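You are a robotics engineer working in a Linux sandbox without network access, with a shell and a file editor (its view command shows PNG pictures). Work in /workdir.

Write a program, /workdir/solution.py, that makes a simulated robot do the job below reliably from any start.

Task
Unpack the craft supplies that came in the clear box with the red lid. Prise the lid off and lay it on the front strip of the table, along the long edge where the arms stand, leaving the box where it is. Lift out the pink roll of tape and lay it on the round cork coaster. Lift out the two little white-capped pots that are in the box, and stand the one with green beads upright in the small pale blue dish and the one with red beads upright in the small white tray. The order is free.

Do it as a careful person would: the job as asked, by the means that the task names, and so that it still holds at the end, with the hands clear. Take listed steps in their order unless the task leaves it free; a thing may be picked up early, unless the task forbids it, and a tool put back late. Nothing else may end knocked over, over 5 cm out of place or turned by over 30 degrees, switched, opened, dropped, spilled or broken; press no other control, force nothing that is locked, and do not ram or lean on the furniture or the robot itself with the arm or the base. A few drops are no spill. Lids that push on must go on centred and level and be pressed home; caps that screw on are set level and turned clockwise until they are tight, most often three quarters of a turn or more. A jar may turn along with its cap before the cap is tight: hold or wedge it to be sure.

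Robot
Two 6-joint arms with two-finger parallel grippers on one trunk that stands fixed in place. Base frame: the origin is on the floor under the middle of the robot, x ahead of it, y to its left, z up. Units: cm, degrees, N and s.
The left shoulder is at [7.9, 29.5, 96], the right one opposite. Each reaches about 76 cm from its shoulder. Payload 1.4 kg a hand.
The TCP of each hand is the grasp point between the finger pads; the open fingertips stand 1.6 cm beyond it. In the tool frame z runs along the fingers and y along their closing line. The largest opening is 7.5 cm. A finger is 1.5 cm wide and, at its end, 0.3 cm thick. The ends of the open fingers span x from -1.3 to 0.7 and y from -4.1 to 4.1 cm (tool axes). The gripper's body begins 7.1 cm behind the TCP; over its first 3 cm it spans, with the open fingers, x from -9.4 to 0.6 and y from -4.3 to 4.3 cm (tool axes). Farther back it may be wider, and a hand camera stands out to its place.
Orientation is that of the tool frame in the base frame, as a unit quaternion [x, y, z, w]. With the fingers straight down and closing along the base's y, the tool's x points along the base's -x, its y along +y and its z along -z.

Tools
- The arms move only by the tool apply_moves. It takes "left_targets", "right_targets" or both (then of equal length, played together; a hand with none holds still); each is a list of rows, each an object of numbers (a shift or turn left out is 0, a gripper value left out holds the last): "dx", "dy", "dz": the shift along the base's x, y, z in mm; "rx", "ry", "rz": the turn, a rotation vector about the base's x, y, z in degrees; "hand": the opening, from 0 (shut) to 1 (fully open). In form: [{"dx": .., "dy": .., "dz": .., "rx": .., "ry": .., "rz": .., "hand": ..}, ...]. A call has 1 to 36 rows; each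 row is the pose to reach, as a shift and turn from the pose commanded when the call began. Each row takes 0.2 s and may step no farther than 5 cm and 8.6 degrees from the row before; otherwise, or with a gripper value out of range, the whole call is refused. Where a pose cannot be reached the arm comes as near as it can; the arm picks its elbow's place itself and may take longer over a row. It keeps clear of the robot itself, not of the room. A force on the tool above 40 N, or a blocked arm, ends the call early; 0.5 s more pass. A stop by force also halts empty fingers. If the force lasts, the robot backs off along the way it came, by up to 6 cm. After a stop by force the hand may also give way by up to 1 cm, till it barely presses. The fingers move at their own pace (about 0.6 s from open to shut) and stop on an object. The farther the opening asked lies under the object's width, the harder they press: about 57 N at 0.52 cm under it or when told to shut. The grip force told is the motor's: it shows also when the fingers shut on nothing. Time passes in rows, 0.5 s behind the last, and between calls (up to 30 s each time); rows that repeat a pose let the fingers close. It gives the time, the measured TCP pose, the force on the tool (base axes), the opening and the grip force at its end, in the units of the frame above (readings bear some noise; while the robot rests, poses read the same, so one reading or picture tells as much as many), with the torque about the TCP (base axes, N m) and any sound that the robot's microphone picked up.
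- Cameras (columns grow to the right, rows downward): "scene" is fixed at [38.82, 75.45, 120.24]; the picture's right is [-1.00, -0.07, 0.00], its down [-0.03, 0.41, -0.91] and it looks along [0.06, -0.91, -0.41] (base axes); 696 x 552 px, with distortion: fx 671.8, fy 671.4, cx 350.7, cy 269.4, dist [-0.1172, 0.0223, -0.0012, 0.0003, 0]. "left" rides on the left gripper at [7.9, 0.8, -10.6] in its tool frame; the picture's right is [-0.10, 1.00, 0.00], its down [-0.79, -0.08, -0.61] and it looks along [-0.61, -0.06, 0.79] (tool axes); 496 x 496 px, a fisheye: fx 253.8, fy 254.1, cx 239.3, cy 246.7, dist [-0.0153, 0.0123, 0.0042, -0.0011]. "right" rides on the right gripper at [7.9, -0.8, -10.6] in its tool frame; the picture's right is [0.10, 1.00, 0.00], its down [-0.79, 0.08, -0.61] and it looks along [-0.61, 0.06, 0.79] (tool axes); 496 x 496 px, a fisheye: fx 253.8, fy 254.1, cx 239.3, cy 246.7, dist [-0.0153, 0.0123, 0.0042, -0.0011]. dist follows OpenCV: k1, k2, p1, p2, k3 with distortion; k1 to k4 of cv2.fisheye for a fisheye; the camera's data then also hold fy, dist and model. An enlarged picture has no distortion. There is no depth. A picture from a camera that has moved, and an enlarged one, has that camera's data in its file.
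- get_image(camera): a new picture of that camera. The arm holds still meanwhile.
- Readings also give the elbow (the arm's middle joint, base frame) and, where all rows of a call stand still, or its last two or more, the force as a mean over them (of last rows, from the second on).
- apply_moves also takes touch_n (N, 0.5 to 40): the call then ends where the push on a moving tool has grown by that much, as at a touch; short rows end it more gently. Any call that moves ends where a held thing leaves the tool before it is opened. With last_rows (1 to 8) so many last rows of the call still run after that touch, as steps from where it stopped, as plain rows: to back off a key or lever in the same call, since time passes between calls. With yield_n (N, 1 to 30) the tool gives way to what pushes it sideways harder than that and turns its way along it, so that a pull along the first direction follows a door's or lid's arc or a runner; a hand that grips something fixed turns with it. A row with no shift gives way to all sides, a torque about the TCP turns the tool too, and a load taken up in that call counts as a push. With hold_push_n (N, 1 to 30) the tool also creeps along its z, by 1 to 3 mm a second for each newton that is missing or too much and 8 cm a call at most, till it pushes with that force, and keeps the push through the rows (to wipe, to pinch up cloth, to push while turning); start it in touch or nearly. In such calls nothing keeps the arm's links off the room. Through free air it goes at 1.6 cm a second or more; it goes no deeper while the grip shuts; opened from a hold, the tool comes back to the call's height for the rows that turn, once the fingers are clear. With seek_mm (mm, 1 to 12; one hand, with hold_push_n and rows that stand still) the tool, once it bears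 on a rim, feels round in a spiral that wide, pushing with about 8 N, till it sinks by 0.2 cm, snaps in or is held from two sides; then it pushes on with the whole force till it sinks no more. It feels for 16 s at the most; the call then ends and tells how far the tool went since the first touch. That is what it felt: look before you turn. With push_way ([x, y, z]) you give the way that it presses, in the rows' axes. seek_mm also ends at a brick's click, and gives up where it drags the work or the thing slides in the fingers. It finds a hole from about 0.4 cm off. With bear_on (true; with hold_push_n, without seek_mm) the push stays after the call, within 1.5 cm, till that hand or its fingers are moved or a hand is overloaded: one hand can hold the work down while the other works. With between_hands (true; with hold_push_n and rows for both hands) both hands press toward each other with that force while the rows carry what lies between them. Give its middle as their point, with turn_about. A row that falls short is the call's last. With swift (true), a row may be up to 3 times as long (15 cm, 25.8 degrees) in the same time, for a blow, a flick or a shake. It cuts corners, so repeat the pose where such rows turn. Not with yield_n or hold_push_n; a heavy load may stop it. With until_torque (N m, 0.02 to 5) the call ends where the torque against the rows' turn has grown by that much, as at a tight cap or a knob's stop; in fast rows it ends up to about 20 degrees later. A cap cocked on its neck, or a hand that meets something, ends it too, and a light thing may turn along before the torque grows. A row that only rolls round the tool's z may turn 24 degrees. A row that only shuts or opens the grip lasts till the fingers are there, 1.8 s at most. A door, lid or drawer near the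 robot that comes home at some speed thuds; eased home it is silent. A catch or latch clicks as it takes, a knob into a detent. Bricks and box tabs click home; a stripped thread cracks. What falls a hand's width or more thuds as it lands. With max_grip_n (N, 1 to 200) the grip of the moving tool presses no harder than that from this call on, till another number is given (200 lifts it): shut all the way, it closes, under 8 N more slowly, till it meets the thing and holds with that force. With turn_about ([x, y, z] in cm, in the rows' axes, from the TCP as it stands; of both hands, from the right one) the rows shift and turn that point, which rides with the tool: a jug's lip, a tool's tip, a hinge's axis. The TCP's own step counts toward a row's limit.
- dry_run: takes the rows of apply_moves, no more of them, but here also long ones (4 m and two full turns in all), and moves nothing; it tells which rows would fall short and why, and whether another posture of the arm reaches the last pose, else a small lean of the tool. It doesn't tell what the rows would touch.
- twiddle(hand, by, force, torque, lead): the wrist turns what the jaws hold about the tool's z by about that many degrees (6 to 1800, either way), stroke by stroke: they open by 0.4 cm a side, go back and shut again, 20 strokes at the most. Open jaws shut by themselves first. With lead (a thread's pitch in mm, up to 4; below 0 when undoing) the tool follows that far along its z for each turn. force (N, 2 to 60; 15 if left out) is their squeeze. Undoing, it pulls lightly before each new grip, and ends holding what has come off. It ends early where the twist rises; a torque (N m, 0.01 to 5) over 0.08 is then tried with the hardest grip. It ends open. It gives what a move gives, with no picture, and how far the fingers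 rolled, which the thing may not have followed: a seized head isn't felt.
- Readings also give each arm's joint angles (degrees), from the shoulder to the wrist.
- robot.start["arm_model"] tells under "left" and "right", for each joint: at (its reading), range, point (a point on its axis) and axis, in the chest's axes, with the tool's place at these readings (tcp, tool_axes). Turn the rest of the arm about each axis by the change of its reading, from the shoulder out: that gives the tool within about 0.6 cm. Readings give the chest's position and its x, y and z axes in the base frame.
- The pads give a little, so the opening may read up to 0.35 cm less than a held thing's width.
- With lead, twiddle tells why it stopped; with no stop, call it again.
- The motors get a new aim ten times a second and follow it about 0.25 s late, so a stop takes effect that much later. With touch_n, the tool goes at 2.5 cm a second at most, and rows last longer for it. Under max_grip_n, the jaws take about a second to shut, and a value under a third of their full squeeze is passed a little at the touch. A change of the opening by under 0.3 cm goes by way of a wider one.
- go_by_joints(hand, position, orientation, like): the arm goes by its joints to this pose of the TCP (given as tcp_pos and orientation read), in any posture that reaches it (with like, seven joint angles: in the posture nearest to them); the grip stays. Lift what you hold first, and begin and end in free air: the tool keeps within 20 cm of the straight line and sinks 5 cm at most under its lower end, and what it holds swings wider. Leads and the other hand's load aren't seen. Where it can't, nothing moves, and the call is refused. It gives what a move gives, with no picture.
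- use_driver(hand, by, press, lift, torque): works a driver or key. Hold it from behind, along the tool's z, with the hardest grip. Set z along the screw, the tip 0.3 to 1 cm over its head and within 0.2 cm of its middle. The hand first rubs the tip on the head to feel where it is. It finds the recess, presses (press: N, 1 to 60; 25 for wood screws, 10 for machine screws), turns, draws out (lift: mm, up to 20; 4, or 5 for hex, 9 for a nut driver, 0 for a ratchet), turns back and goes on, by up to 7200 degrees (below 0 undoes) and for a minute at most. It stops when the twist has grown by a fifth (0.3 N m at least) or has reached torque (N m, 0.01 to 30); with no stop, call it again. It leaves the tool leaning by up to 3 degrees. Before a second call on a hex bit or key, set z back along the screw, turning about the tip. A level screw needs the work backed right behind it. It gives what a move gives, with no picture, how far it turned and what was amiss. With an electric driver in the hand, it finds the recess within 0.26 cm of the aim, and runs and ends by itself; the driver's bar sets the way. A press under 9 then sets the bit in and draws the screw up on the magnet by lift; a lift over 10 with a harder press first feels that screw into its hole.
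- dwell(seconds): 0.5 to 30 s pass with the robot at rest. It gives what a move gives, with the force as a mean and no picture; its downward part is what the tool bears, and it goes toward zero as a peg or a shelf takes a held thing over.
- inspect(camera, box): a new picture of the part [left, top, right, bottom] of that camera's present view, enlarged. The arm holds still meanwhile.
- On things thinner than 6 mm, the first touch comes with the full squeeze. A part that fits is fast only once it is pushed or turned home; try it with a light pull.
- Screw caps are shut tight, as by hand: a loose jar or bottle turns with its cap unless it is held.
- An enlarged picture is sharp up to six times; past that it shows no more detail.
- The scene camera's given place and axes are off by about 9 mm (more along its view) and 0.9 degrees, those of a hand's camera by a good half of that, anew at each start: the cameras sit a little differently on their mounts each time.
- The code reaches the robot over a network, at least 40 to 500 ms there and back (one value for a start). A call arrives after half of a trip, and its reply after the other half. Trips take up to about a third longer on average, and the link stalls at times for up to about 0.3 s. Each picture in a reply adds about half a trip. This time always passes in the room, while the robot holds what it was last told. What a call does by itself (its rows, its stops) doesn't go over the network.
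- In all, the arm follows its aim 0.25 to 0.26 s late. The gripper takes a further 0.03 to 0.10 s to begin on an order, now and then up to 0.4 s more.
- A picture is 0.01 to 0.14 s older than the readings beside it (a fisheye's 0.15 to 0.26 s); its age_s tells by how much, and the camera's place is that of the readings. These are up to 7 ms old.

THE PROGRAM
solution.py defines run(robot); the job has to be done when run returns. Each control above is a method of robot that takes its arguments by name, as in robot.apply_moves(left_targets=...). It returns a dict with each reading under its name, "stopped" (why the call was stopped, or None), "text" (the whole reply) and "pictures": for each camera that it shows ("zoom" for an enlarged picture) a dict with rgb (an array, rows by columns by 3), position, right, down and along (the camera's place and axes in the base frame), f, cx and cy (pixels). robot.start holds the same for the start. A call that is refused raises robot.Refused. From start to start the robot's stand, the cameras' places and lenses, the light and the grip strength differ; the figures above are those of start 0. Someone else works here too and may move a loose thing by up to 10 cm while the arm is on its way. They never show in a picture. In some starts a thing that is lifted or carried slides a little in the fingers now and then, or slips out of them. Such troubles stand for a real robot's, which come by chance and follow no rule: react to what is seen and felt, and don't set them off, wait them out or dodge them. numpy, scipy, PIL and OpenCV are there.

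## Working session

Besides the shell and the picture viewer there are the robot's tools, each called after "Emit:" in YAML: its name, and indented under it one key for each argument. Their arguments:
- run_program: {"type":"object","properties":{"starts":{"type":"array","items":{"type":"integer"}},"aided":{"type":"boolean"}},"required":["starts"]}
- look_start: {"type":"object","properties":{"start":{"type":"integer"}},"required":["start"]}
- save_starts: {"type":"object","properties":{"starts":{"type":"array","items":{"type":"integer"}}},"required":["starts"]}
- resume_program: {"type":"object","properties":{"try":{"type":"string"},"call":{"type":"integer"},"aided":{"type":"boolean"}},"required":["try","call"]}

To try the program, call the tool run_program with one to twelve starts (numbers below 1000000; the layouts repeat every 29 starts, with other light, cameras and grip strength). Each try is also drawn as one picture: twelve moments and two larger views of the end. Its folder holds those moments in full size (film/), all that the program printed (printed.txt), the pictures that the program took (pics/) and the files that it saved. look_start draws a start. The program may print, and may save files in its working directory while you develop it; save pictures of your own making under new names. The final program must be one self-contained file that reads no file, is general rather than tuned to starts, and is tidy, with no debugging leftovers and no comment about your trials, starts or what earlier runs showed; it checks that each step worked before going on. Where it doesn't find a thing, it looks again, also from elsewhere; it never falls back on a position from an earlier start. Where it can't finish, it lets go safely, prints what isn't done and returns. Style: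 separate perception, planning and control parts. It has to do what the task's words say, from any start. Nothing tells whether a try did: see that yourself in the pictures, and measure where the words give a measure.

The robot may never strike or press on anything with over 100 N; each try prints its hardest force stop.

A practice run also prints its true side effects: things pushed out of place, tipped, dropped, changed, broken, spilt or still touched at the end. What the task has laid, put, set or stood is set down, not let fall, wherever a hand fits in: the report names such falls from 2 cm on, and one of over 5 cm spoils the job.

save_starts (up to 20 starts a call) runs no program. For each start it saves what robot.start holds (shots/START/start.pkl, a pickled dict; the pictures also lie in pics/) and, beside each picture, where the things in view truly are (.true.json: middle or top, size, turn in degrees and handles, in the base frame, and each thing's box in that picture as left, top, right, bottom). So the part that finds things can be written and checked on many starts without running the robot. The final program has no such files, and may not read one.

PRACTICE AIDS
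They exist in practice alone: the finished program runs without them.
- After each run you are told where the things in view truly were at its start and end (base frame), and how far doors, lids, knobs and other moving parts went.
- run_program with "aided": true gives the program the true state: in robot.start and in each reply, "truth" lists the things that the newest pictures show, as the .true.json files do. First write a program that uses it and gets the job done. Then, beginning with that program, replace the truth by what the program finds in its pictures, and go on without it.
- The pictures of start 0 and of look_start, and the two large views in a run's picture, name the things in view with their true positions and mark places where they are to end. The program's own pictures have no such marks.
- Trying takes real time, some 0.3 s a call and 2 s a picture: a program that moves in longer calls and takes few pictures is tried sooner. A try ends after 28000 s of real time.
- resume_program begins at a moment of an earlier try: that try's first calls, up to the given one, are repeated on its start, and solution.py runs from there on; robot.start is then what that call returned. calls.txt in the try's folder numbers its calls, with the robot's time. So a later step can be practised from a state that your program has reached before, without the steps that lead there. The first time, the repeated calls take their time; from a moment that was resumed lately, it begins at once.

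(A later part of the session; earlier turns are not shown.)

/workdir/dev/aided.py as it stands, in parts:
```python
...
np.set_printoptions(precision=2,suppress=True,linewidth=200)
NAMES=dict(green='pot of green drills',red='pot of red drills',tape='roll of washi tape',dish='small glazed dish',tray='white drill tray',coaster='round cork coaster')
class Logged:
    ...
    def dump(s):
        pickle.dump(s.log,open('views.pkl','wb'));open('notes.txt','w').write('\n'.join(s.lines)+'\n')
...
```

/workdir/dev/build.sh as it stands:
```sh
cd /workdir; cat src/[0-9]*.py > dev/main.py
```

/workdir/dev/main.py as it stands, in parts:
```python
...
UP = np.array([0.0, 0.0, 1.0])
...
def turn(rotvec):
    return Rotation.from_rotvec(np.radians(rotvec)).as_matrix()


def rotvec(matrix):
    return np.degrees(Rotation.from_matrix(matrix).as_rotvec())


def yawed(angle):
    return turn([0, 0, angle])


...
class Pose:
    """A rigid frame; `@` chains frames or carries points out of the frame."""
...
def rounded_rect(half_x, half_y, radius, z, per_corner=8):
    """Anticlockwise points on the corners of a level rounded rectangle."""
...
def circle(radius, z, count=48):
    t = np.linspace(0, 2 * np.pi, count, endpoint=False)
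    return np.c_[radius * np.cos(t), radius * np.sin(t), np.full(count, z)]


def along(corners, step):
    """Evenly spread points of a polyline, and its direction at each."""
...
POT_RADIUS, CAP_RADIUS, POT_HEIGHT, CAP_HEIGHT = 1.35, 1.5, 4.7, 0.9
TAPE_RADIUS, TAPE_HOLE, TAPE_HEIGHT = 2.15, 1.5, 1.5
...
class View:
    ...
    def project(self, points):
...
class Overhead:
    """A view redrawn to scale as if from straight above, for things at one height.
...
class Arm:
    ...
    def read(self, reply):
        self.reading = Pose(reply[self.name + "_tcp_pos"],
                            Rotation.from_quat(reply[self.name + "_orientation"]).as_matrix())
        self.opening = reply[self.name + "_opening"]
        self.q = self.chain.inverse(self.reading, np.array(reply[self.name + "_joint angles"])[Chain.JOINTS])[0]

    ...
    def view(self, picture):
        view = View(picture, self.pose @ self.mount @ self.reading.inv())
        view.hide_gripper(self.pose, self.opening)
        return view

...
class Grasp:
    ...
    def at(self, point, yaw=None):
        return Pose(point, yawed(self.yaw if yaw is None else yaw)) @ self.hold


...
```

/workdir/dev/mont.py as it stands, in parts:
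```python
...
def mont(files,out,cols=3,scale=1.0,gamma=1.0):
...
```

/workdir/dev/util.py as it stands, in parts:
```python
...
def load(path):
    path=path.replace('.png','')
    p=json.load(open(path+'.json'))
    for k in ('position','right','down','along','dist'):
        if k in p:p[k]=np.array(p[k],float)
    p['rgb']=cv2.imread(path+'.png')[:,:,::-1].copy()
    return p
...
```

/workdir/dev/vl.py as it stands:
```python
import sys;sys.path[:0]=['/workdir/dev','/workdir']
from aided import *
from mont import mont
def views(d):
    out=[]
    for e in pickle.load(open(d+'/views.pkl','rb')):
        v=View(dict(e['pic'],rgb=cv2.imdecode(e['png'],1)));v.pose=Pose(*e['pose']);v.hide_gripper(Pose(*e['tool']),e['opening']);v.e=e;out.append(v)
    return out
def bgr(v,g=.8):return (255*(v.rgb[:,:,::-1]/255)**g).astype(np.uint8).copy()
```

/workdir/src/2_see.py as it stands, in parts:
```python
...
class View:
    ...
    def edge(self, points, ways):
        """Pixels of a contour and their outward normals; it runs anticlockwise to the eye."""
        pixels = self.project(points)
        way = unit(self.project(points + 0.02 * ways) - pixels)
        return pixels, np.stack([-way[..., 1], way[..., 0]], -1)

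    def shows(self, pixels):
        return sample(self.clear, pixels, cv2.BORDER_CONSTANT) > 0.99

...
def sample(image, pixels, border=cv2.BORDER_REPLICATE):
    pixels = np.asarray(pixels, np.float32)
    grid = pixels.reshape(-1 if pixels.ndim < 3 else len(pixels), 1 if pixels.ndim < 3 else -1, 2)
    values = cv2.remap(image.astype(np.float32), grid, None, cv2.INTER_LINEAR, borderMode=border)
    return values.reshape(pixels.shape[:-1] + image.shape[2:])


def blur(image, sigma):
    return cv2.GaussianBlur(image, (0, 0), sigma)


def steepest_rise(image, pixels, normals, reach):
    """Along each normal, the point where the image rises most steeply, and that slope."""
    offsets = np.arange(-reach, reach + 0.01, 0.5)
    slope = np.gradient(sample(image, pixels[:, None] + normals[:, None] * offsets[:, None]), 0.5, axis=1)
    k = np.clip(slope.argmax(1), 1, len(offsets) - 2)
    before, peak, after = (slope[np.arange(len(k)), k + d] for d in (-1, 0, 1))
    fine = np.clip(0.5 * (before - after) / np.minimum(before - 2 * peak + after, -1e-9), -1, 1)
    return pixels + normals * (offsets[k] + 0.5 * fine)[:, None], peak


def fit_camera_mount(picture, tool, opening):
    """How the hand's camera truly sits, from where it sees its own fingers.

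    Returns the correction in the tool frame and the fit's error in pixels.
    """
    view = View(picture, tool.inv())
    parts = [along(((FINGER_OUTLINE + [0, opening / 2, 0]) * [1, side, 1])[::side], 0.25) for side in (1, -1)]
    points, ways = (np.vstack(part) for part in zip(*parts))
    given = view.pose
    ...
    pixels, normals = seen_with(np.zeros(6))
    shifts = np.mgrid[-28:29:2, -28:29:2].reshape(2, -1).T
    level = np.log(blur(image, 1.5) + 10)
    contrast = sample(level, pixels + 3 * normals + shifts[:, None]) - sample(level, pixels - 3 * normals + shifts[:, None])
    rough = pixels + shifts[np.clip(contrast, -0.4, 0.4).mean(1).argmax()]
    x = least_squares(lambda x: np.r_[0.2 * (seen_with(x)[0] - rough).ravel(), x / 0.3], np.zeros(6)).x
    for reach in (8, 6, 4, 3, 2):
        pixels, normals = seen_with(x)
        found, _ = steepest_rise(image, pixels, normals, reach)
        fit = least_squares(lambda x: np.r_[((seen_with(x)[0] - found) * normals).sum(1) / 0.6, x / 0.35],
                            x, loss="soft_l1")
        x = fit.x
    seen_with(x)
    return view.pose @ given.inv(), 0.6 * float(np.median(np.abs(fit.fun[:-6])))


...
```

View /workdir/start0/pics/000_scene.png

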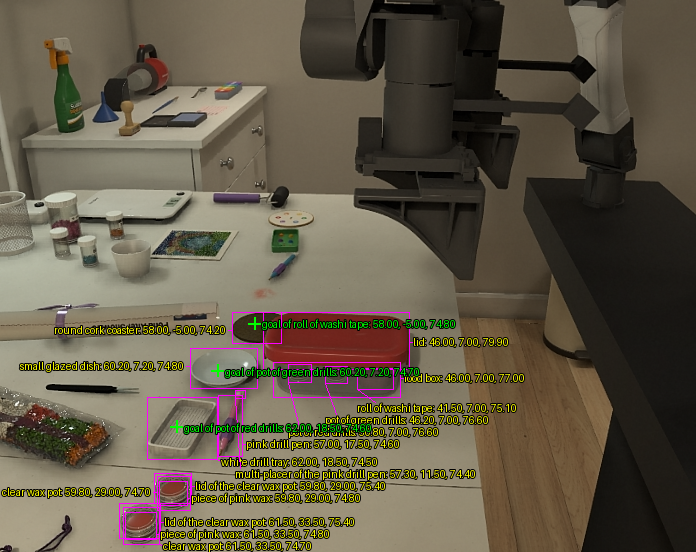

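```bash
cd /workdir && cat mont.py; ls runs; cat runs/020_start4/notes.txt | cut -c1-200; python -c "
import json
d=json.load(open('shots/4/'+[f for f in __import__('os').listdir('shots/4') if 'scene' in f and 'true' in f][0])) if any('true' in f for f in __import__('os').listdir('shots/4')) else None
print(d)
" | cut -c1-600; ls shots/4 shots/4/*
```

```text
import sys,cv2,numpy as np
def mont(files,out,cols=3,scale=1.0,gamma=1.0):
    ims=[cv2.imread(f) if isinstance(f,str) else f for f in files]
    ims=[cv2.resize(i,None,fx=scale,fy=scale,interpolation=cv2.INTER_AREA if scale<1 else cv2.INTER_CUBIC) for i in ims]
    h=max(i.shape[0] for i in ims);w=max(i.shape[1] for i in ims)
    rows=(len(ims)+cols-1)//cols
    M=np.zeros((rows*h,min(cols,len(ims))*w,3),np.uint8)
    for k,i in enumerate(ims):
        if gamma!=1: i=(255*(i/255.)**gamma).astype(np.uint8)
        i=i.copy()
        if isinstance(files[k],str): cv2.putText(i,'/'.join(files[k].split('/')[-3::2]),(3,12),0,0.4,(0,255,255),1)
        M[k//cols*h:k//cols*h+i.shape[0],k%cols*w:k%cols*w+i.shape[1]]=i
    cv2.imwrite(out,M)
if __name__=='__main__':
    mont(sys.argv[5:],sys.argv[1],int(sys.argv[2]),float(sys.argv[3]),float(sys.argv[4]))
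003_start0
003_start14
004_start14
005_start1
005_start14
006_start14
007_start21
008_start21
009_start21
010_start21
011_start21
012_start21
013_start21
014_start21
015_start21
016_start0
017_start0
018_start0
019_start0
019_start1
020_start2
020_start3
020_start4
020_start5
020_start6
020_start7
020_start8
020_start9
mount [ 0.59  0.84 -0.86] 0.18
mount [-0.36 -0.35 -0.27] 0.17
lid left [36.    1.68 79.04] -0.80 fix [2.6  0.78 0.  ] -1.14
lid right [36.33  2.58 79.04] -0.40 fix [ 1.09 -0.59  0.  ] -0.67
lid left [35.77  1.57 79.04] -0.80 fix [-0.04  0.14  0.  ] 0.22
lid right [36.33  2.65 79.04] 0.10 fix [-0.13 -0.08  0.  ] 0.06
press 10 None [-0.04  4.17 -0.81] [-0.09 -4.3  -1.32] []
press 18.00 None [ 0.22  4.16 -0.92] [-0.02 -4.33 -1.28] []
press 26.00 None [ 0.54  4.19 -0.82] [ 0.26 -4.36 -1.19] []
press 34.00 None [ 0.61  4.23 -0.75] [ 0.32 -4.39 -1.13] ['pop']
press 41.00 None [ 0.65  4.23 -0.78] [ 0.34 -4.43 -1.06] ['pop']
press 41 None [ 0.28  4.76 -1.38] [-0.27 -4.9  -1.53] ['pop']
lid right [36.28  1.59 79.19] 0.10 fix [0.56 0.24 0.  ] -0.50
lid left [36.75  2.6  79.19] -1.50 fix [ 0.94 -3.42  0.  ] 0.35
edge (array([-16.5,   0. ,  -6.1]), 0.0)
bare [np.True_, np.True_, np.True_, np.True_, np.True_]
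lid left [35.8   1.4  79.19] -1.30 fix [-5.92 -0.27  0.  ] -1.50
lid left [36.34  2.49 79.19] -1.40 fix [3.87 0.52 0.  ] 0.42
feel 0.35 [ 0.06 -0.03  0.11] True
lid grip 1.07 ['pop']
lid up 1.07 ['pop']
feel 0.50 [-0.1  -0.04 -0.18] True
box err [0. 0.] 73.09
grasp green right 44 15 0.41
down [-0.06  0.07  0.01]
grip 2.94
feel 0.60 [0.18 0.27 0.05] True
grasp red left 14 15 0.25
down [-0.05 -0.1  -0.  ]
grip 2.98
feel 0.60 [ 0.17 -0.   -0.08] True
grasp tape right 89 15 0.78
down [-0.    0.04  0.31]
grip 0.99
feel 0.60 [0.1  0.05 0.05] True
None
shots/4/start.pkl

shots/4:
pics
start.pkl

shots/4/pics:
000_left.json
000_left.png
000_left.true.json
000_right.json
000_right.png
000_right.true.json
000_scene.json
000_scene.png
000_scene.true.json
```

```bash
cd /workdir && cat > /tmp/a.py <<'E'
import sys;sys.path.insert(0,'/workdir/dev')
from vl import *
vs=views('runs/020_start4')
print(len(vs))
ims=[]
for k,v in enumerate(vs):
    im=bgr(v);cv2.putText(im,str(k),(5,25),0,1,(0,255,255),2);ims.append(im)
mont(ims[10:22],'/tmp/m.png',4,0.8)
print(vs[-1].e['truth'].keys())
print(vs[-1].e['truth']['white drill tray'])
E
python /tmp/a.py
```

```text
34
dict_keys(['food box', 'roll of washi tape', 'round cork coaster', 'pot of green drills', 'small glazed dish', 'pot of red drills', 'white drill tray', 'lid', 'pink drill pen', 'multi-placer of the pink drill pen', 'lid of the clear wax pot', 'piece of pink wax', 'clear wax pot', 'blue drill pen', 'multi-placer of the blue drill pen', 'lid of the pot of red drills', 'lid of the pot of green drills', 'upper arm of the tweezers', 'black pointed tweezers', 'green drill tray', 'rolled painting canvas'])
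{'name': 'white drill tray', 'centre': [52.0, 13.5, 74.5], 'size': [8.8, 4.8, 1.1], 'yaw': -96.0, 'tilt': 0, 'foot_top_z': [74.0, 75.1]}
```

View /tmp/m.png

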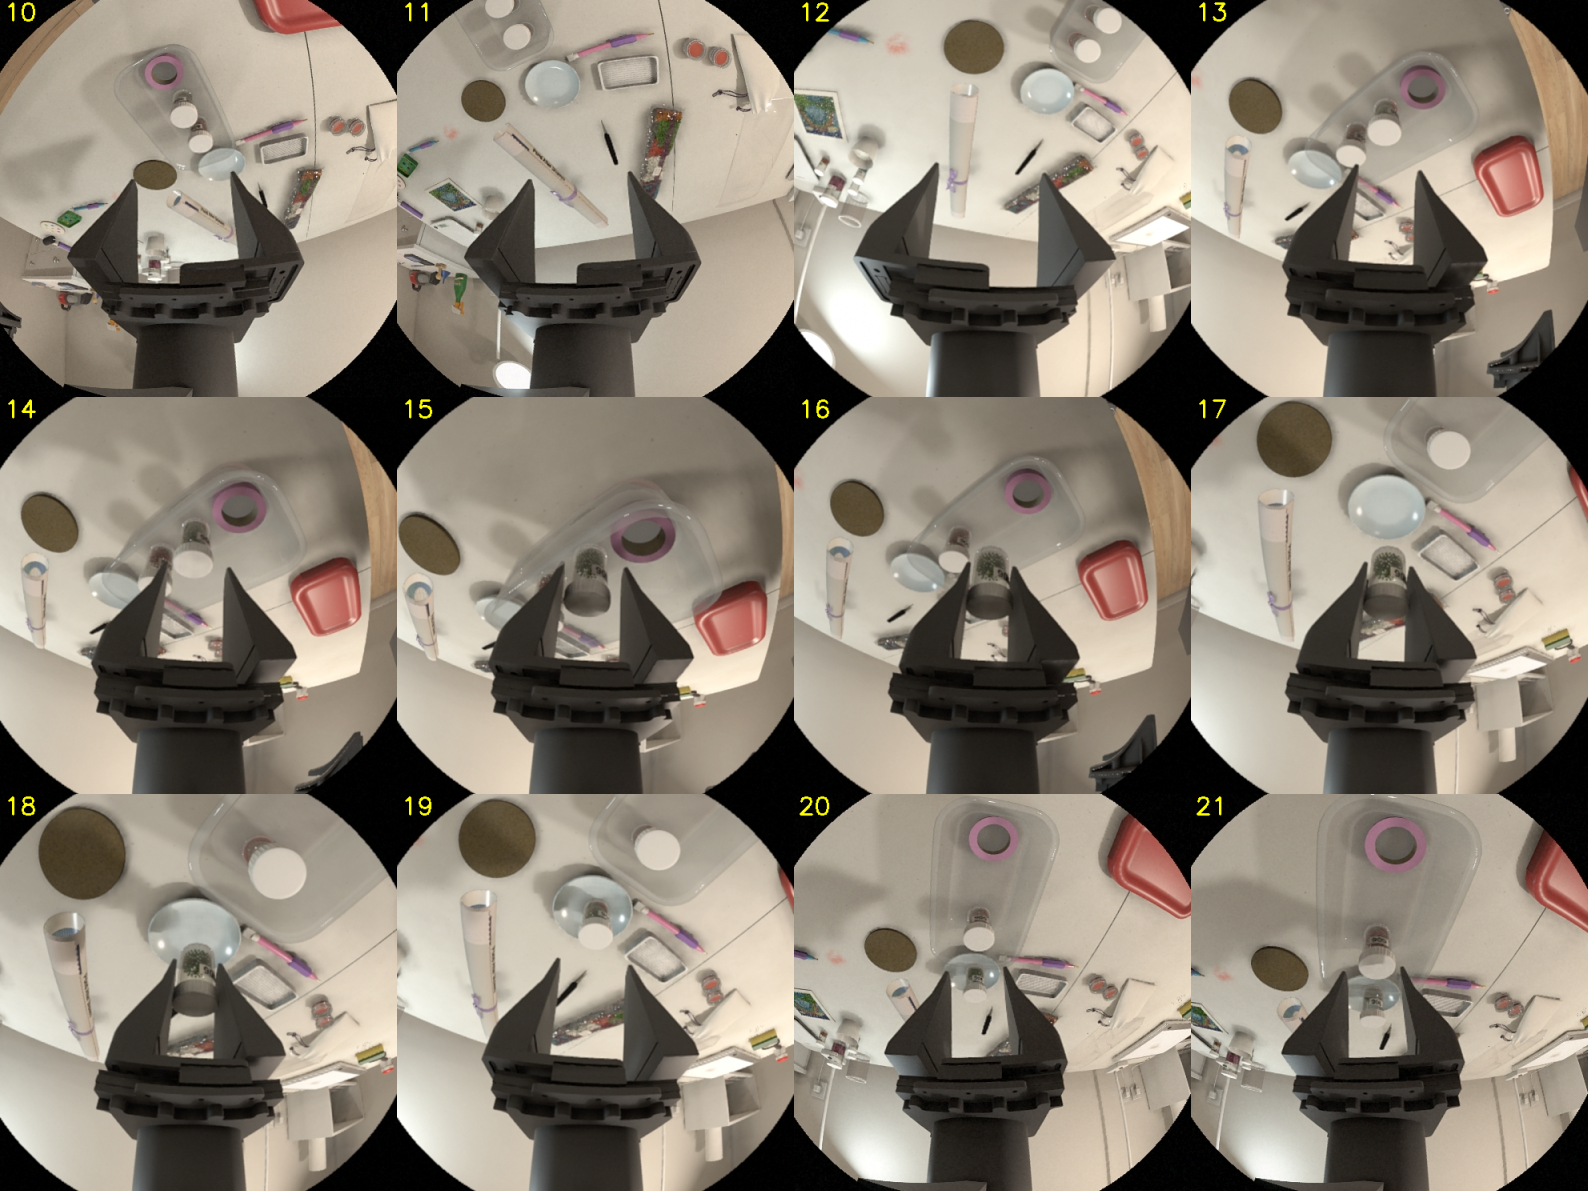

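```bash
cd /workdir && cat > /tmp/a.py <<'E'
import sys;sys.path.insert(0,'/workdir/dev')
from vl import *
import glob
ims=[]
for d in ['runs/019_start0','runs/019_start1']+['runs/020_start%d'%k for k in (3,4,6,8)]:
    vs=views(d);row=[]
    print(d,len(vs))
    for k,v in enumerate(vs):
        if k<10: continue
        t=v.e['truth'].get('white drill tray')
        if not t: continue
        c=np.r_[t['centre'][:2],v.e['table']+1.1]
        o=Overhead(v,c,8,c[2],0.08)
        if o.shown[50:150,40:160].mean()>0.8 and np.linalg.norm(v.eye-c)<27:
            row.append((255*(o.rgb[::-1,::-1,::-1]/255)**.8).astype(np.uint8))
    row=row[::max(1,len(row)//7)][:7]
    ims+=row+[np.zeros((200,200,3),np.uint8)]*(7-len(row))
mont(ims,'/tmp/m.png',7,1)
E
python /tmp/a.py
```

```text
runs/019_start0 34
runs/019_start1 29
runs/020_start3 34
runs/020_start4 34
runs/020_start6 34
runs/020_start8 34
```

View /tmp/m.png

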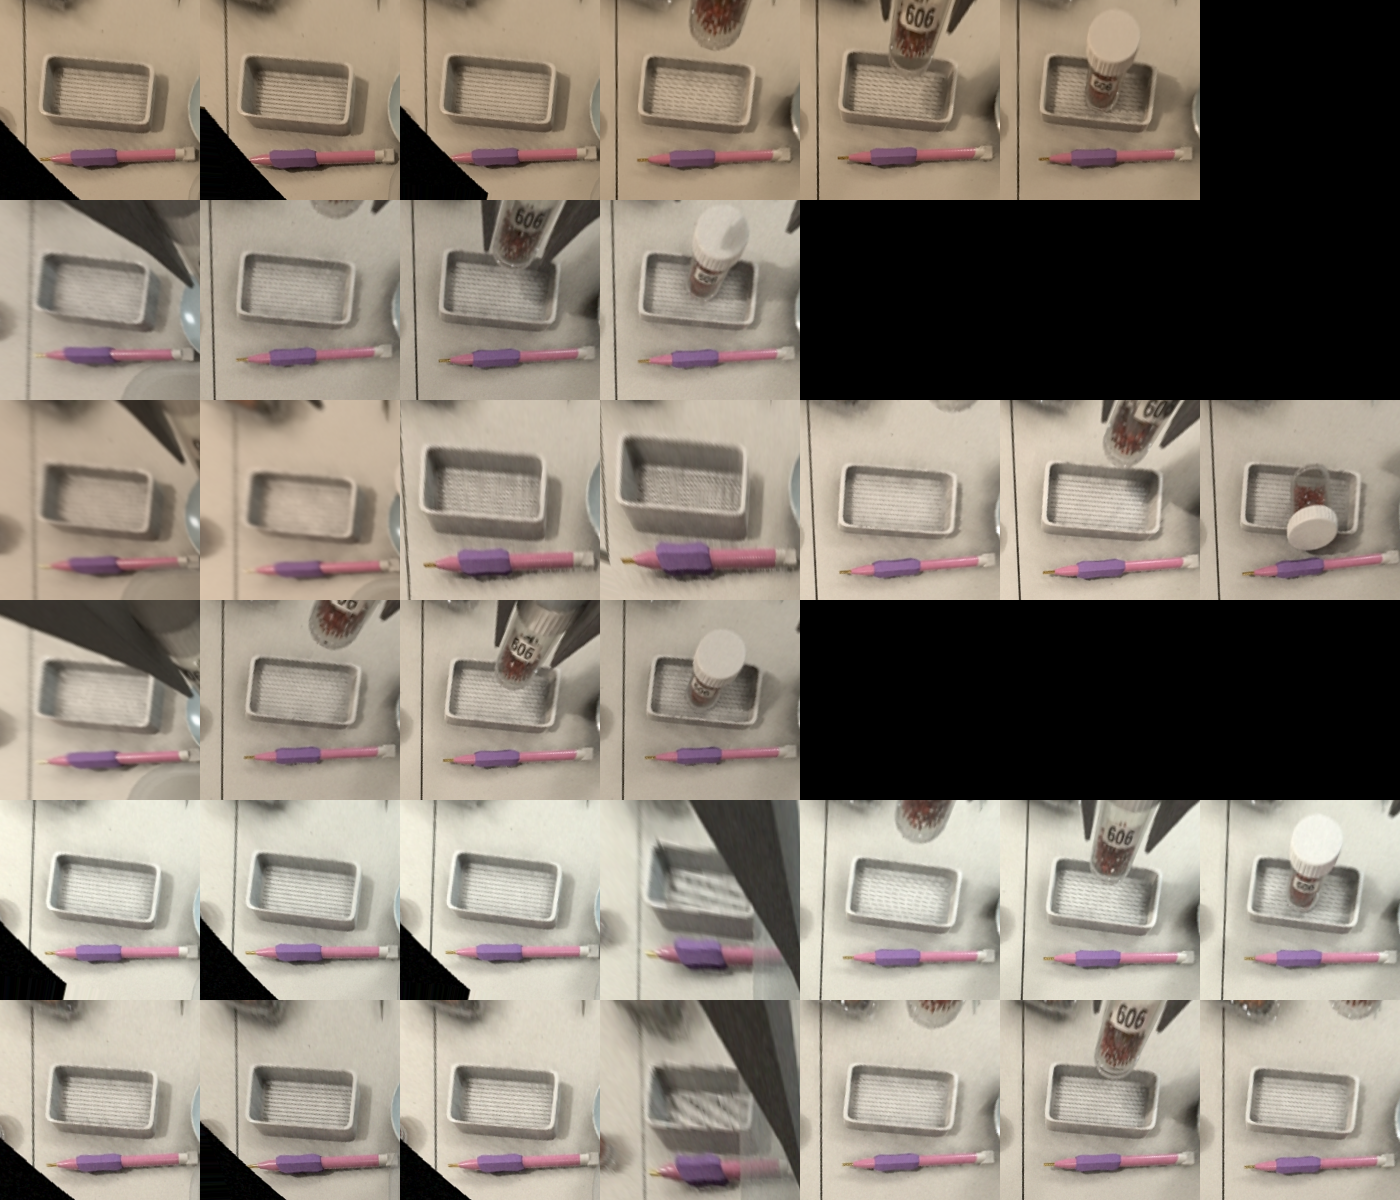

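```bash
cd /workdir && cat > /tmp/a.py <<'E'
import sys;sys.path.insert(0,'/workdir/dev')
from vl import *
import glob
ims=[]
for d in ['runs/019_start0','runs/019_start1']+['runs/020_start%d'%k for k in (3,6,8)]:
    vs=views(d);row=[]
    for k,name,z,half in ((10,'pot of green drills',5.1,4.5),(13,'pot of green drills',5.1,3),(14,'pot of green drills',5.1,3),(19,'pot of green drills',5.1,5),(20,'pot of red drills',5.1,3),(21,'pot of red drills',5.1,3),(28,'roll of washi tape',1.9,4)):
        if k>=len(vs): row.append(np.zeros((200,200,3),np.uint8));continue
        v=vs[k]
        t=v.e['truth'].get(name)
        c=np.r_[t['centre'][:2],v.e['table']+z]
        o=Overhead(v,c,half,c[2],half/100)
        row.append((255*(o.rgb[::-1,::-1,::-1]/255)**.8).astype(np.uint8)[:200,:200])
    ims+=row
mont(ims,'/tmp/m.png',7,1)
E
python /tmp/a.py
```

```text
(no output)
```

View /tmp/m.png

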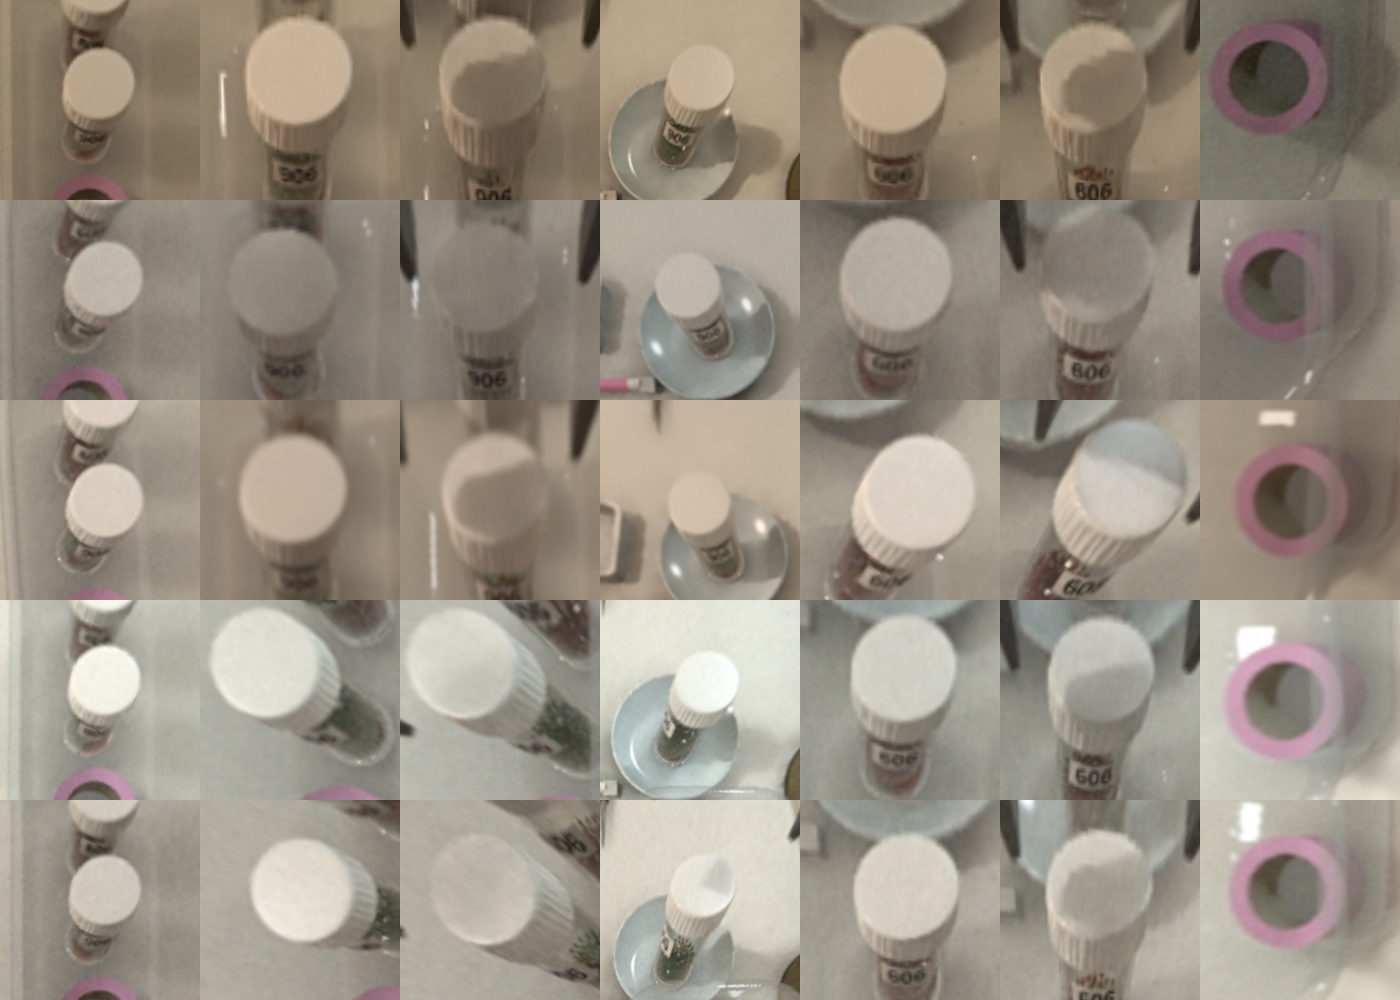

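```bash
cd /workdir && cat > src/2c_things.py <<'E'


# ---- The small things ----------------------------------------------------------------

class Shape:
    """What a thing looks like from above: level contours, and a blend of the colours'
    logarithms that falls across them from the inside out (or peaks on them, for a rim)."""

    def __init__(self, loops, blend, rim=False, skirt=0.0, turns=(0,)):
        step = sum(np.ptp(loop, axis=0).max() for loop in loops) / 20
        parts = [along(np.vstack([loop, loop[:1]]), step) for loop in loops]
        self.points, self.ways = (np.vstack(part) for part in zip(*parts))
        self.blend, self.rim, self.skirt, self.turns = np.array(blend, np.float32), rim, skirt, turns
        self.top = self.points[0, 2]
        self.radius = np.linalg.norm(self.points[:, :2], axis=1).max()

    def tone(self, rgb, sigma):
        return np.log(blur(rgb, sigma) + 12) @ self.blend

    def seen(self, view, pose):
        """Pixels and outward normals of the contours; where the side shows, its foot counts."""
        points, ways = pose @ self.points, self.ways @ pose.R.T
        facing = (np.cross(ways, UP) * (view.eye - points)).sum(1) > 0
        return view.edge(points - self.skirt * facing[:, None] * UP, ways)


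GREY = (1 / 3, 1 / 3, 1 / 3)
SHAPES = {
    "pot": Shape([circle(CAP_RADIUS, POT_HEIGHT)], GREY),
    "tape": Shape([circle(TAPE_RADIUS, TAPE_HEIGHT), circle(TAPE_HOLE, TAPE_HEIGHT)[::-1]], (0.9, -1.0, 0.5)),
    "coaster": Shape([circle(4.1, 0.45, 64)], (0, -0.3, -0.7), skirt=0.45),
    "dish": Shape([circle(4.1, 1.6, 64)], (-1.5, 0, 1.5)),
    "tray": Shape([rounded_rect(4.28, 2.28, 0.6, 1.1, 3)], GREY, rim=True, turns=range(0, 180, 6)),
}


@dataclass
class Sighting:
    shape: Shape
    pose: Pose           # of its foot
    share: float         # of its contours that the picture bears out
    found: np.ndarray    # the contours' pixels, and which of them count
    valid: np.ndarray


def candidates(view, shape, near, radius, count=4):
    """Poses, best first, at which the picture's edges run as the shape's would."""
    cell = shape.radius / (22 if shape.rim else 11)
    above = Overhead(view, near, radius + 1.3 * shape.radius, near[2] + shape.top, cell)
    d_x, d_y = np.gradient(shape.tone(above.rgb, 1.1))
    fields = np.array([np.gradient(d_x)[0], np.gradient(d_x)[1], np.gradient(d_y)[1]] if shape.rim else [d_x, d_y])
    shown = cv2.erode(above.shown.astype(np.uint8), np.ones((5, 5)))
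    fields *= shown / (np.linalg.norm(fields, axis=0) + 0.008)
    half = int(1.1 * shape.radius / cell) + 1
    best, best_yaw = np.full(shown.shape, -1.0), np.zeros(shown.shape)
    for yaw in shape.turns:
        x, y = (np.cross(shape.ways, UP) @ yawed(yaw).T).T[:2]
        for scale in (0.92, 1.0, 1.08):
            cells = tuple((half + scale * (shape.points @ yawed(yaw).T)[:, :2] / cell).round().astype(int).T)
            score = 0
            for field, weights in zip(fields, [x * x, 2 * x * y, y * y] if shape.rim else [x, y]):
                kernel = np.zeros((2 * half + 1,) * 2, np.float32)
                np.add.at(kernel, cells, -weights / len(weights))
                score = score + cv2.filter2D(field, -1, kernel, borderType=cv2.BORDER_CONSTANT)
            best_yaw[score > best] = yaw
            best = np.maximum(best, score)
    best[np.linalg.norm(above.points[..., :2] - near[:2], axis=-1) > radius] = -1
    peaks = np.argwhere((best == cv2.dilate(best, np.ones((9, 9)))) & (best > 0.2))
    peaks = sorted(map(tuple, peaks), key=lambda peak: -best[peak])[:count]
    return [Pose(above.points[peak] - shape.top * UP, yawed(best_yaw[peak])) for peak in peaks]


def fit_shape(view, shape, guess):
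    """Fit a shape's place (and its turn, if that shows) to the edges near a guess."""
    tone = shape.tone(view.rgb, 0.9)
    size = np.ptp(shape.seen(view, guess)[0], axis=0).max()

    def pose(x):
        return Pose(guess.p + x[:3], yawed(x[3] * shape.rim) @ guess.R)

    x = np.zeros(4)
    for reach in (max(3, round(0.08 * size)), 3, 3):
        pixels, normals = shape.seen(view, pose(x))
        found, strength = strongest(tone, pixels, normals, reach, shape.rim)
        shown = view.shows(pixels + 3 * normals) & view.shows(pixels - 3 * normals)
        valid = shown & (strength > 0.004)
        x = least_squares(lambda x: np.r_[((shape.seen(view, pose(x))[0] - found) * normals).sum(1)[valid], x / [2, 2, 1, 10]],
                          x, loss="cauchy", f_scale=0.6, max_nfev=15).x
    valid &= np.abs(((shape.seen(view, pose(x))[0] - found) * normals).sum(1)) < 0.9
    return Sighting(shape, pose(x), valid.sum() / max(shown.sum(), 0.7 * len(shown)), found, valid)
E
python - <<'E'
import re
s=open('/workdir/src/2_see.py').read()
a=s.index('def steepest_rise');b=s.index('def fit_camera_mount')
s=s[:a]+'''def strongest(image, pixels, normals, reach, rim=False):
    """Along each normal, where the image falls most steeply (or peaks most sharply), and how much."""
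    offsets = np.arange(-reach - 1, reach + 1.01, 0.5)
    profile = sample(image, pixels[:, None] + normals[:, None] * offsets[:, None])
    response = profile[:, 2:-2] - (profile[:, :-4] + profile[:, 4:]) / 2 if rim else profile[:, 1:-3] - profile[:, 3:-1]
    k = np.clip(response.argmax(1), 1, response.shape[1] - 2)
    before, peak, after = (response[np.arange(len(k)), k + d] for d in (-1, 0, 1))
    fine = np.clip(0.5 * (before - after) / np.minimum(before - 2 * peak + after, -1e-9), -1, 1)
    return pixels + normals * (offsets[k + 2] + 0.5 * fine)[:, None], peak


'''+s[b:]
s=s.replace("found, _ = steepest_rise(image, pixels, normals, reach)","found, _ = strongest(-image, pixels, normals, reach)")
open('/workdir/src/2_see.py','w').write(s)
E
sh dev/build.sh
cat > dev/det.py <<'E'
import sys;sys.path.insert(0,'/workdir/dev')
from vl import *
import time
KIND={'green':'pot','red':'pot','tape':'tape','dish':'dish','tray':'tray','coaster':'coaster'}
def draw(im,v,s,col=(0,255,0)):
    for p,ok in zip(s.shape.seen(v,s.pose)[0],s.valid): cv2.circle(im,tuple(p.round().astype(int)),1,col if ok else (0,0,255),-1)
if __name__=='__main__':
  out=[];t0=time.time()
  for d in ['runs/019_start0','runs/019_start1']+['runs/020_start%d'%k for k in (3,4,6,8)]:
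    for k,v in enumerate(views(d)):
        if k<10: continue
        for n,kind in KIND.items():
            t=v.e['truth'].get(NAMES[n])
            if not t or t['tilt']>5: continue
            sh=SHAPES[kind];foot=np.r_[t['centre'][:2],t['foot_top_z'][0]-74+v.e['table']]
            if foot[2]-v.e['table']>1: continue
            vis=v.shows(sh.seen(v,Pose(foot,yawed(t['yaw'])))[0]).mean()
            if vis<0.6: continue
            ss=[fit_shape(v,sh,c) for c in candidates(v,sh,foot,2.3 if kind=='pot' else 4)]
            out.append((d,k,n,vis,np.linalg.norm(v.eye-foot),[(s.pose.p-foot,s.share,s.pose.yaw,s.found,s.valid) for s in ss],foot,t['yaw']))
  pickle.dump(out,open('/tmp/det.pkl','wb'));print(time.time()-t0,len(out))
  for n in KIND:
    o=[x for x in out if x[2]==n]
    best=np.array([max([s[1] for s in x[5]],default=0) for x in o]);first=np.array([x[5][0][1] if x[5] else 0 for x in o]);sec=np.array([x[5][1][1] for x in o if len(x[5])>1])
    print(n,len(o),'first',np.percentile(first,[5,10,25,50,75]),'best',np.percentile(best,[5,10,25,50]),'second',len(sec),np.percentile(sec,[50,90,100]) if len(sec) else '', 'dz',np.percentile([x[5][0][0][2] for x in o if x[5]],[10,50,90]))
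E
python dev/det.py
```

```text
122.32845115661621 634
green 100 first [0.42 0.58 0.79 0.92 0.96] best [0.5  0.58 0.83 0.92] second 85 [0.38 0.62 0.92] dz [0.24 0.74 1.46]
red 95 first [0.38 0.42 0.7  0.88 0.96] best [0.44 0.48 0.73 0.88] second 67 [0.35 0.58 0.88] dz [0.06 0.82 1.48]
tape 75 first [0.39 0.48 0.56 0.61 0.7 ] best [0.39 0.48 0.56 0.61] second 71 [0.24 0.31 0.36] dz [0.1  0.47 1.15]
dish 126 first [0.44 0.51 0.62 0.7  0.78] best [0.44 0.51 0.62 0.7 ] second 89 [0.29 0.38 0.47] dz [-0.27  0.15  0.97]
tray 125 first [0.57 0.61 0.71 0.88 0.96] best [0.62 0.69 0.79 0.88] second 125 [0.69 0.81 0.95] dz [-0.23  0.37  1.31]
coaster 113 first [0.76 0.86 0.92 0.98 1.  ] best [0.76 0.86 0.92 0.98] second 10 [0.3  0.33 0.42] dz [-0.48  0.11  0.55]
```

```bash
cd /workdir && cat > /tmp/a.py <<'E'
import sys;sys.path.insert(0,'/workdir/dev')
from det import *
out=pickle.load(open('/tmp/det.pkl','rb'))
V={d:views(d) for d in set(x[0] for x in out)}
def crop(x,j=0,R=110):
    d,k,n,vis,dist,ss,foot,yaw=x;v=V[d][k];sh=SHAPES[KIND[n]]
    c=v.project(foot+sh.top*UP);sz=np.ptp(sh.seen(v,Pose(foot))[0],axis=0).max()*.8
    f=R/sz;M=np.array([[f,0,R-f*c[0]],[0,f,R-f*c[1]]]);im=cv2.warpAffine(bgr(v),M,(2*R,2*R),flags=cv2.INTER_CUBIC)
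    if ss:
        s=ss[j];px=sh.seen(v,Pose(foot+s[0],yawed(s[2])))[0]
        for p,q,ok in zip(px,s[3],s[4]):
            cv2.circle(im,tuple((M@np.r_[p,1]).round().astype(int)),1,(0,255,0) if ok else (0,0,255),-1)
            if not ok: cv2.circle(im,tuple((M@np.r_[q,1]).round().astype(int)),1,(255,0,0),-1)
        cv2.putText(im,'%s %d %.2f'%(d[-6:],k,s[1]),(3,12),0,.45,(0,255,255),1)
    return im
ims=[]
rs=np.random.RandomState(0)
for n in ('green','red','tape','dish','tray'):
    o=sorted([x for x in out if x[2]==n],key=lambda x:x[5][0][1] if x[5] else 0)
    ims+=[crop(o[int(q*len(o))]) for q in (0,.03,.06,.1,.25,.5,.8)]
mont(ims,'/tmp/m.png',7,1)
E
python /tmp/a.py
```

```text
(no output)
```

View /tmp/m.png

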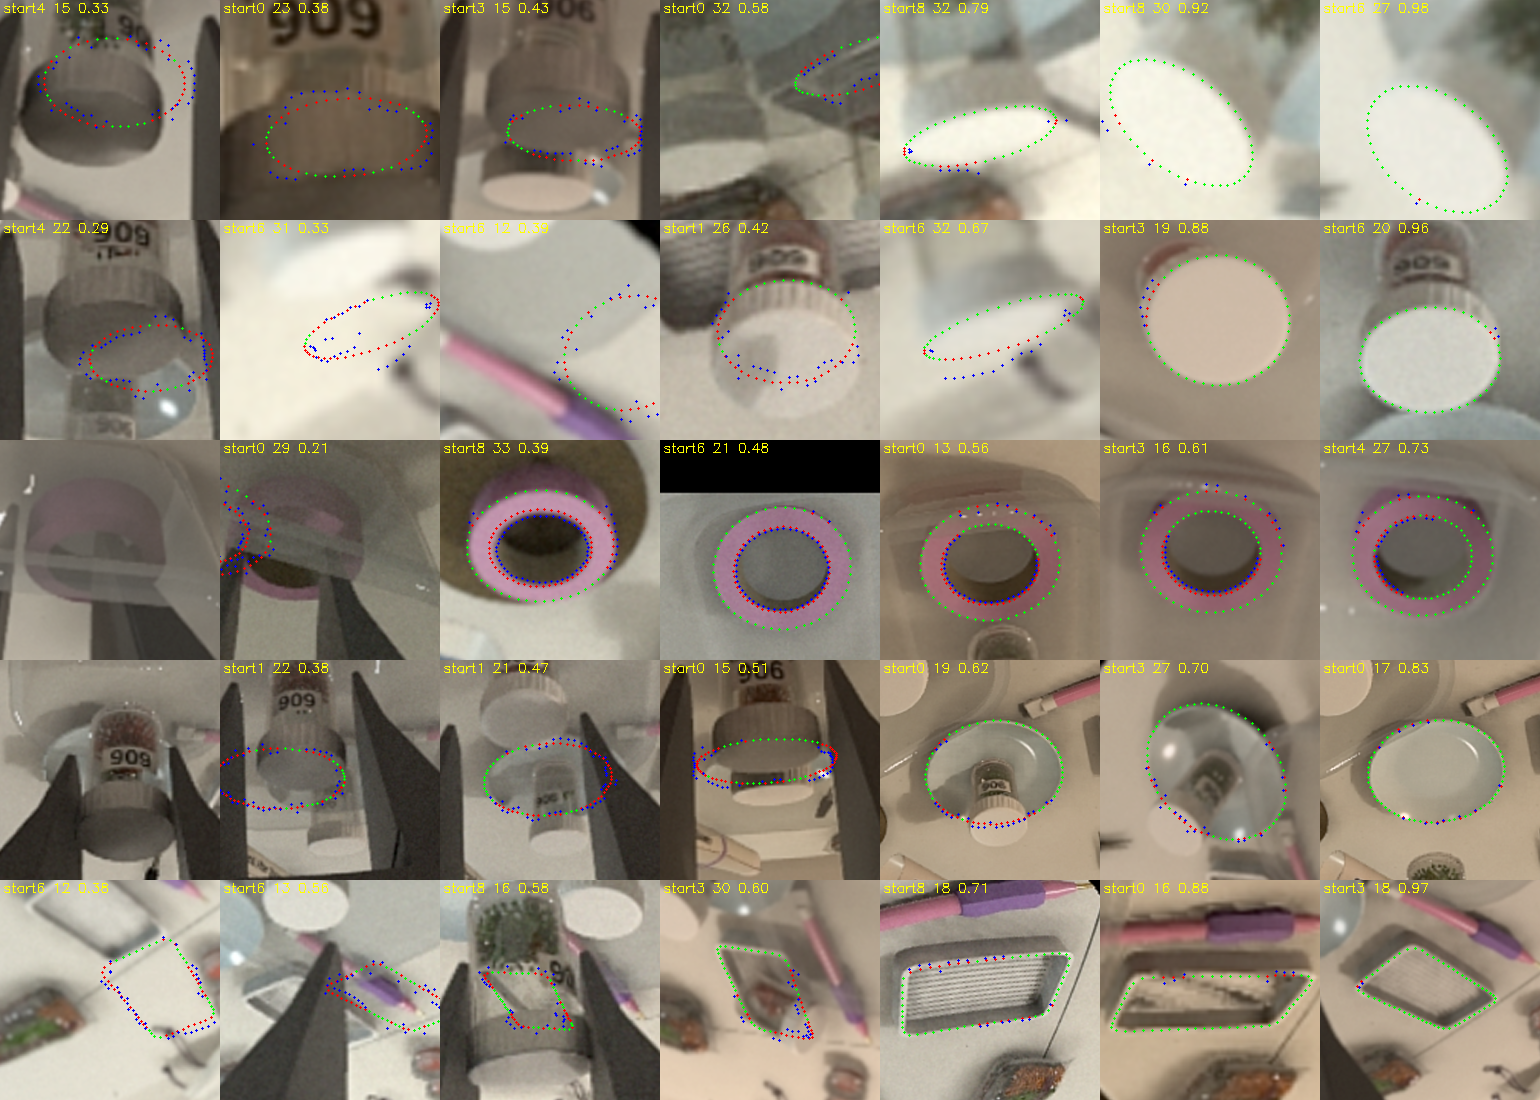

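```bash
cd /workdir && cat > dev/calib.py <<'E'
import sys;sys.path.insert(0,'/workdir/dev')
from det import *
from scipy.sparse import lil_matrix
out=pickle.load(open('/tmp/det.pkl','rb'))
V={d:views(d) for d in set(x[0] for x in out)}
G={}
for d,k,n,vis,dist,ss,foot,yaw in out:
    v=V[d][k]
    if not ss or (v.eye[2]-foot[2]-SHAPES[KIND[n]].top)/np.linalg.norm(v.eye-foot-SHAPES[KIND[n]].top*UP)<0.62: continue
    s=ss[0]
    if s[1]<(0.5 if n=='tape' else 0.7) or vis<.9: continue
    G.setdefault((d,k),[]).append((n,s,foot,yaw))
G={k:g for k,g in G.items() if len(g)>=3}
print(len(G))
def shape(n,p):
    kind=KIND[n];sh=SHAPES[kind];P=sh.points.copy()
    r=np.linalg.norm(P[:,:2],axis=1)
    if kind=='pot': P[:,:2]*=(1+p[0]/r)[:,None];P[:,2]+=p[1]
    if kind=='tape': P[:,:2]*=(1+np.where(r>1.8,p[2],p[3])/r)[:,None];P[:,2]+=p[4]
    if kind=='dish': P[:,:2]*=(1+p[5]/r)[:,None];P[:,2]+=p[6]
    if kind=='coaster': P[:,:2]*=(1+p[7]/r)[:,None]
    if kind=='tray': P[:,0]*=1+p[8]/4.28;P[:,1]*=1+p[9]/2.28;P[:,2]+=p[10]
    s=Shape.__new__(Shape);s.__dict__.update(sh.__dict__);s.points=P;return s
def res(key,cam,p):
    v=V[key[0]][key[1]];p0=Pose(*v.e['pose']);v.pose=Pose(p0.p+cam[:3],turn(cam[3:6])@p0.R);r=[]
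    for j,(n,s,foot,yaw) in enumerate(G[key]):
        px,nr=shape(n,p).seen(v,Pose(foot+np.r_[cam[6+2*j:8+2*j],0],yawed(s[2] if n!='tray' else s[2]+cam[5])))
        r.append(((px-s[3])*nr).sum(1)[s[4]|(n=='tape')])
    return np.concatenate(r+[cam[6:]/0.02])
p=np.zeros(11);cams={k:np.zeros(6+2*len(g)) for k,g in G.items()}
for it in range(6):
    H=np.eye(11)*4;b=-4*p
    for key in G:
        f=least_squares(lambda c:res(key,c,p),cams[key],loss='soft_l1',f_scale=.5,max_nfev=20);cams[key]=c=f.x
        r=res(key,c,p);w=1/np.sqrt(1+(r/.5)**2)
        Jp=np.array([(res(key,c,p+1e-3*e)-r)/1e-3 for e in np.eye(11)]).T*w[:,None];Jc=np.array([(res(key,c+1e-3*e,p)-r)/1e-3 for e in np.eye(len(c))]).T*w[:,None]
        Jp=Jp-Jc@np.linalg.lstsq(Jc,Jp,rcond=None)[0];H+=Jp.T@Jp;b-=Jp.T@(r*w)
    p=p+np.linalg.solve(H,b);print(p)
print('cap r,h; tape ro,ri,h; dish r,h; coaster r; tray x,y,h')
for key in sorted(G):
    if key[0][-1] in '46':
        v=V[key[0]][key[1]];c=cams[key];p0=Pose(*v.e['pose']);fix=Pose(p0.p+c[:3],turn(c[3:6])@p0.R)@p0.inv();T=fix@Pose(*v.e['tool']);Rd=Pose(*v.e['read'])
        print(key[0][-1],key[1],v.e['cam'],len(G[key]),'true-read',T.p-Rd.p+[0,0,74-v.e['table']],rotvec(T.R@Rd.R.T),'fix',c[3:6],'%.2f'%np.median(np.abs(res(key,c,p))))
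E
python dev/calib.py
```

```text
41
[ 0.04  0.02  0.03 -0.05 -0.04  0.   -0.11 -0.06 -0.02  0.04  0.03]
[ 0.05  0.    0.04 -0.05 -0.1   0.01 -0.17 -0.07 -0.01  0.05  0.01]
[ 0.05 -0.01  0.05 -0.05 -0.14  0.01 -0.2  -0.08 -0.01  0.05  0.  ]
[ 0.05 -0.02  0.05 -0.05 -0.16  0.01 -0.23 -0.08 -0.01  0.06 -0.  ]
[ 0.05 -0.03  0.06 -0.05 -0.18  0.02 -0.24 -0.08 -0.01  0.06 -0.01]
[ 0.05 -0.03  0.06 -0.05 -0.19  0.02 -0.25 -0.08 -0.01  0.06 -0.01]
cap r,h; tape ro,ri,h; dish r,h; coaster r; tray x,y,h
4 10 left 6 true-read [-0.16 -0.06 -0.1 ] [ 0.99 -2.59  1.79] fix [0.99 0.55 0.66] 0.20
4 11 left 4 true-read [-0.28 -0.49  0.26] [ 1.76 -1.72  1.78] fix [1.32 1.39 0.64] 0.18
4 12 right 4 true-read [-0.26 -0.08  0.01] [ 0.87 -0.79  0.34] fix [-0.26 -1.21 -0.79] 0.13
4 13 right 5 true-read [-0.18 -0.01 -0.17] [ 0.27 -0.6  -0.11] fix [-0.58 -1.59 -1.12] 0.20
4 14 right 3 true-read [-0.16 -0.05 -0.13] [ 0.75 -0.83 -0.24] fix [-0.09 -1.82 -1.26] 0.23
4 16 right 3 true-read [-0.17  0.01 -0.2 ] [ 0.2 -0.4  0. ] fix [-0.65 -1.4  -0.99] 0.19
4 17 right 4 true-read [-0.19  0.1  -0.03] [ 0.74 -0.38  0.52] fix [-0.36 -1.07 -0.5 ] 0.14
4 19 right 4 true-read [-0.06 -0.13 -0.04] [ 0.92 -0.21  0.21] fix [-0.17 -0.89 -0.82] 0.20
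4 20 left 3 true-read [ 0.01 -0.09 -0.07] [ 1.25 -3.14  1.27] fix [-0.64 -0.6   0.2 ] 0.12
4 27 right 3 true-read [-0.05 -0.12 -0.09] [ 0.24  0.07 -0.14] fix [ 0.34 -1.23 -1.14] 0.23
6 10 left 6 true-read [-0.36  0.06  0.03] [-2.17 -0.32 -0.03] fix [ 0.46 -0.01  2.08] 0.22
6 13 left 4 true-read [-0.29 -0.06 -0.1 ] [-2.14 -0.02  0.8 ] fix [-1.77  2.47  3.08] 0.18
6 17 left 3 true-read [-0.29  0.05  0.19] [-2.   -0.73 -0.65] fix [ 0.41 -0.69  1.74] 0.16
6 18 left 3 true-read [-0.25  0.12  0.12] [-2.1  -0.28 -0.56] fix [ 0.37 -0.27  1.76] 0.26
6 19 left 5 true-read [-0.26  0.13  0.13] [-1.97 -0.37 -0.52] fix [ 0.47 -0.35  1.84] 0.17
```

```bash
cd /workdir && cat > /tmp/a.py <<'E'
import sys;sys.path.insert(0,'/workdir/dev')
from vl import *
ims=[]
for d in ['runs/019_start0','runs/019_start1']+['runs/020_start%d'%k for k in (3,6,8)]:
    vs=views(d)
    for k in (10,13,20,27):
        v=vs[k];t=v.e['truth']['food box']
        c=np.r_[t['centre'][:2],v.e['table']+6.1]
        o=Overhead(v,c,(11,7.5),c[2],0.06)
        g=np.log(o.rgb.mean(2)+12);g=np.clip(128+300*(g-np.median(g)),0,255).astype(np.uint8)
        ims.append(cv2.cvtColor(np.ascontiguousarray(g.T[::-1]),cv2.COLOR_GRAY2BGR))
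print(t)
mont(ims,'/tmp/m.png',4,1)
E
python /tmp/a.py
```

```text
{'name': 'food box', 'centre': [46.6, 1.9, 77.0], 'size': [16.2, 9.0, 6.1], 'yaw': 0.0, 'tilt': 0, 'foot_top_z': [74.0, 80.1]}
```

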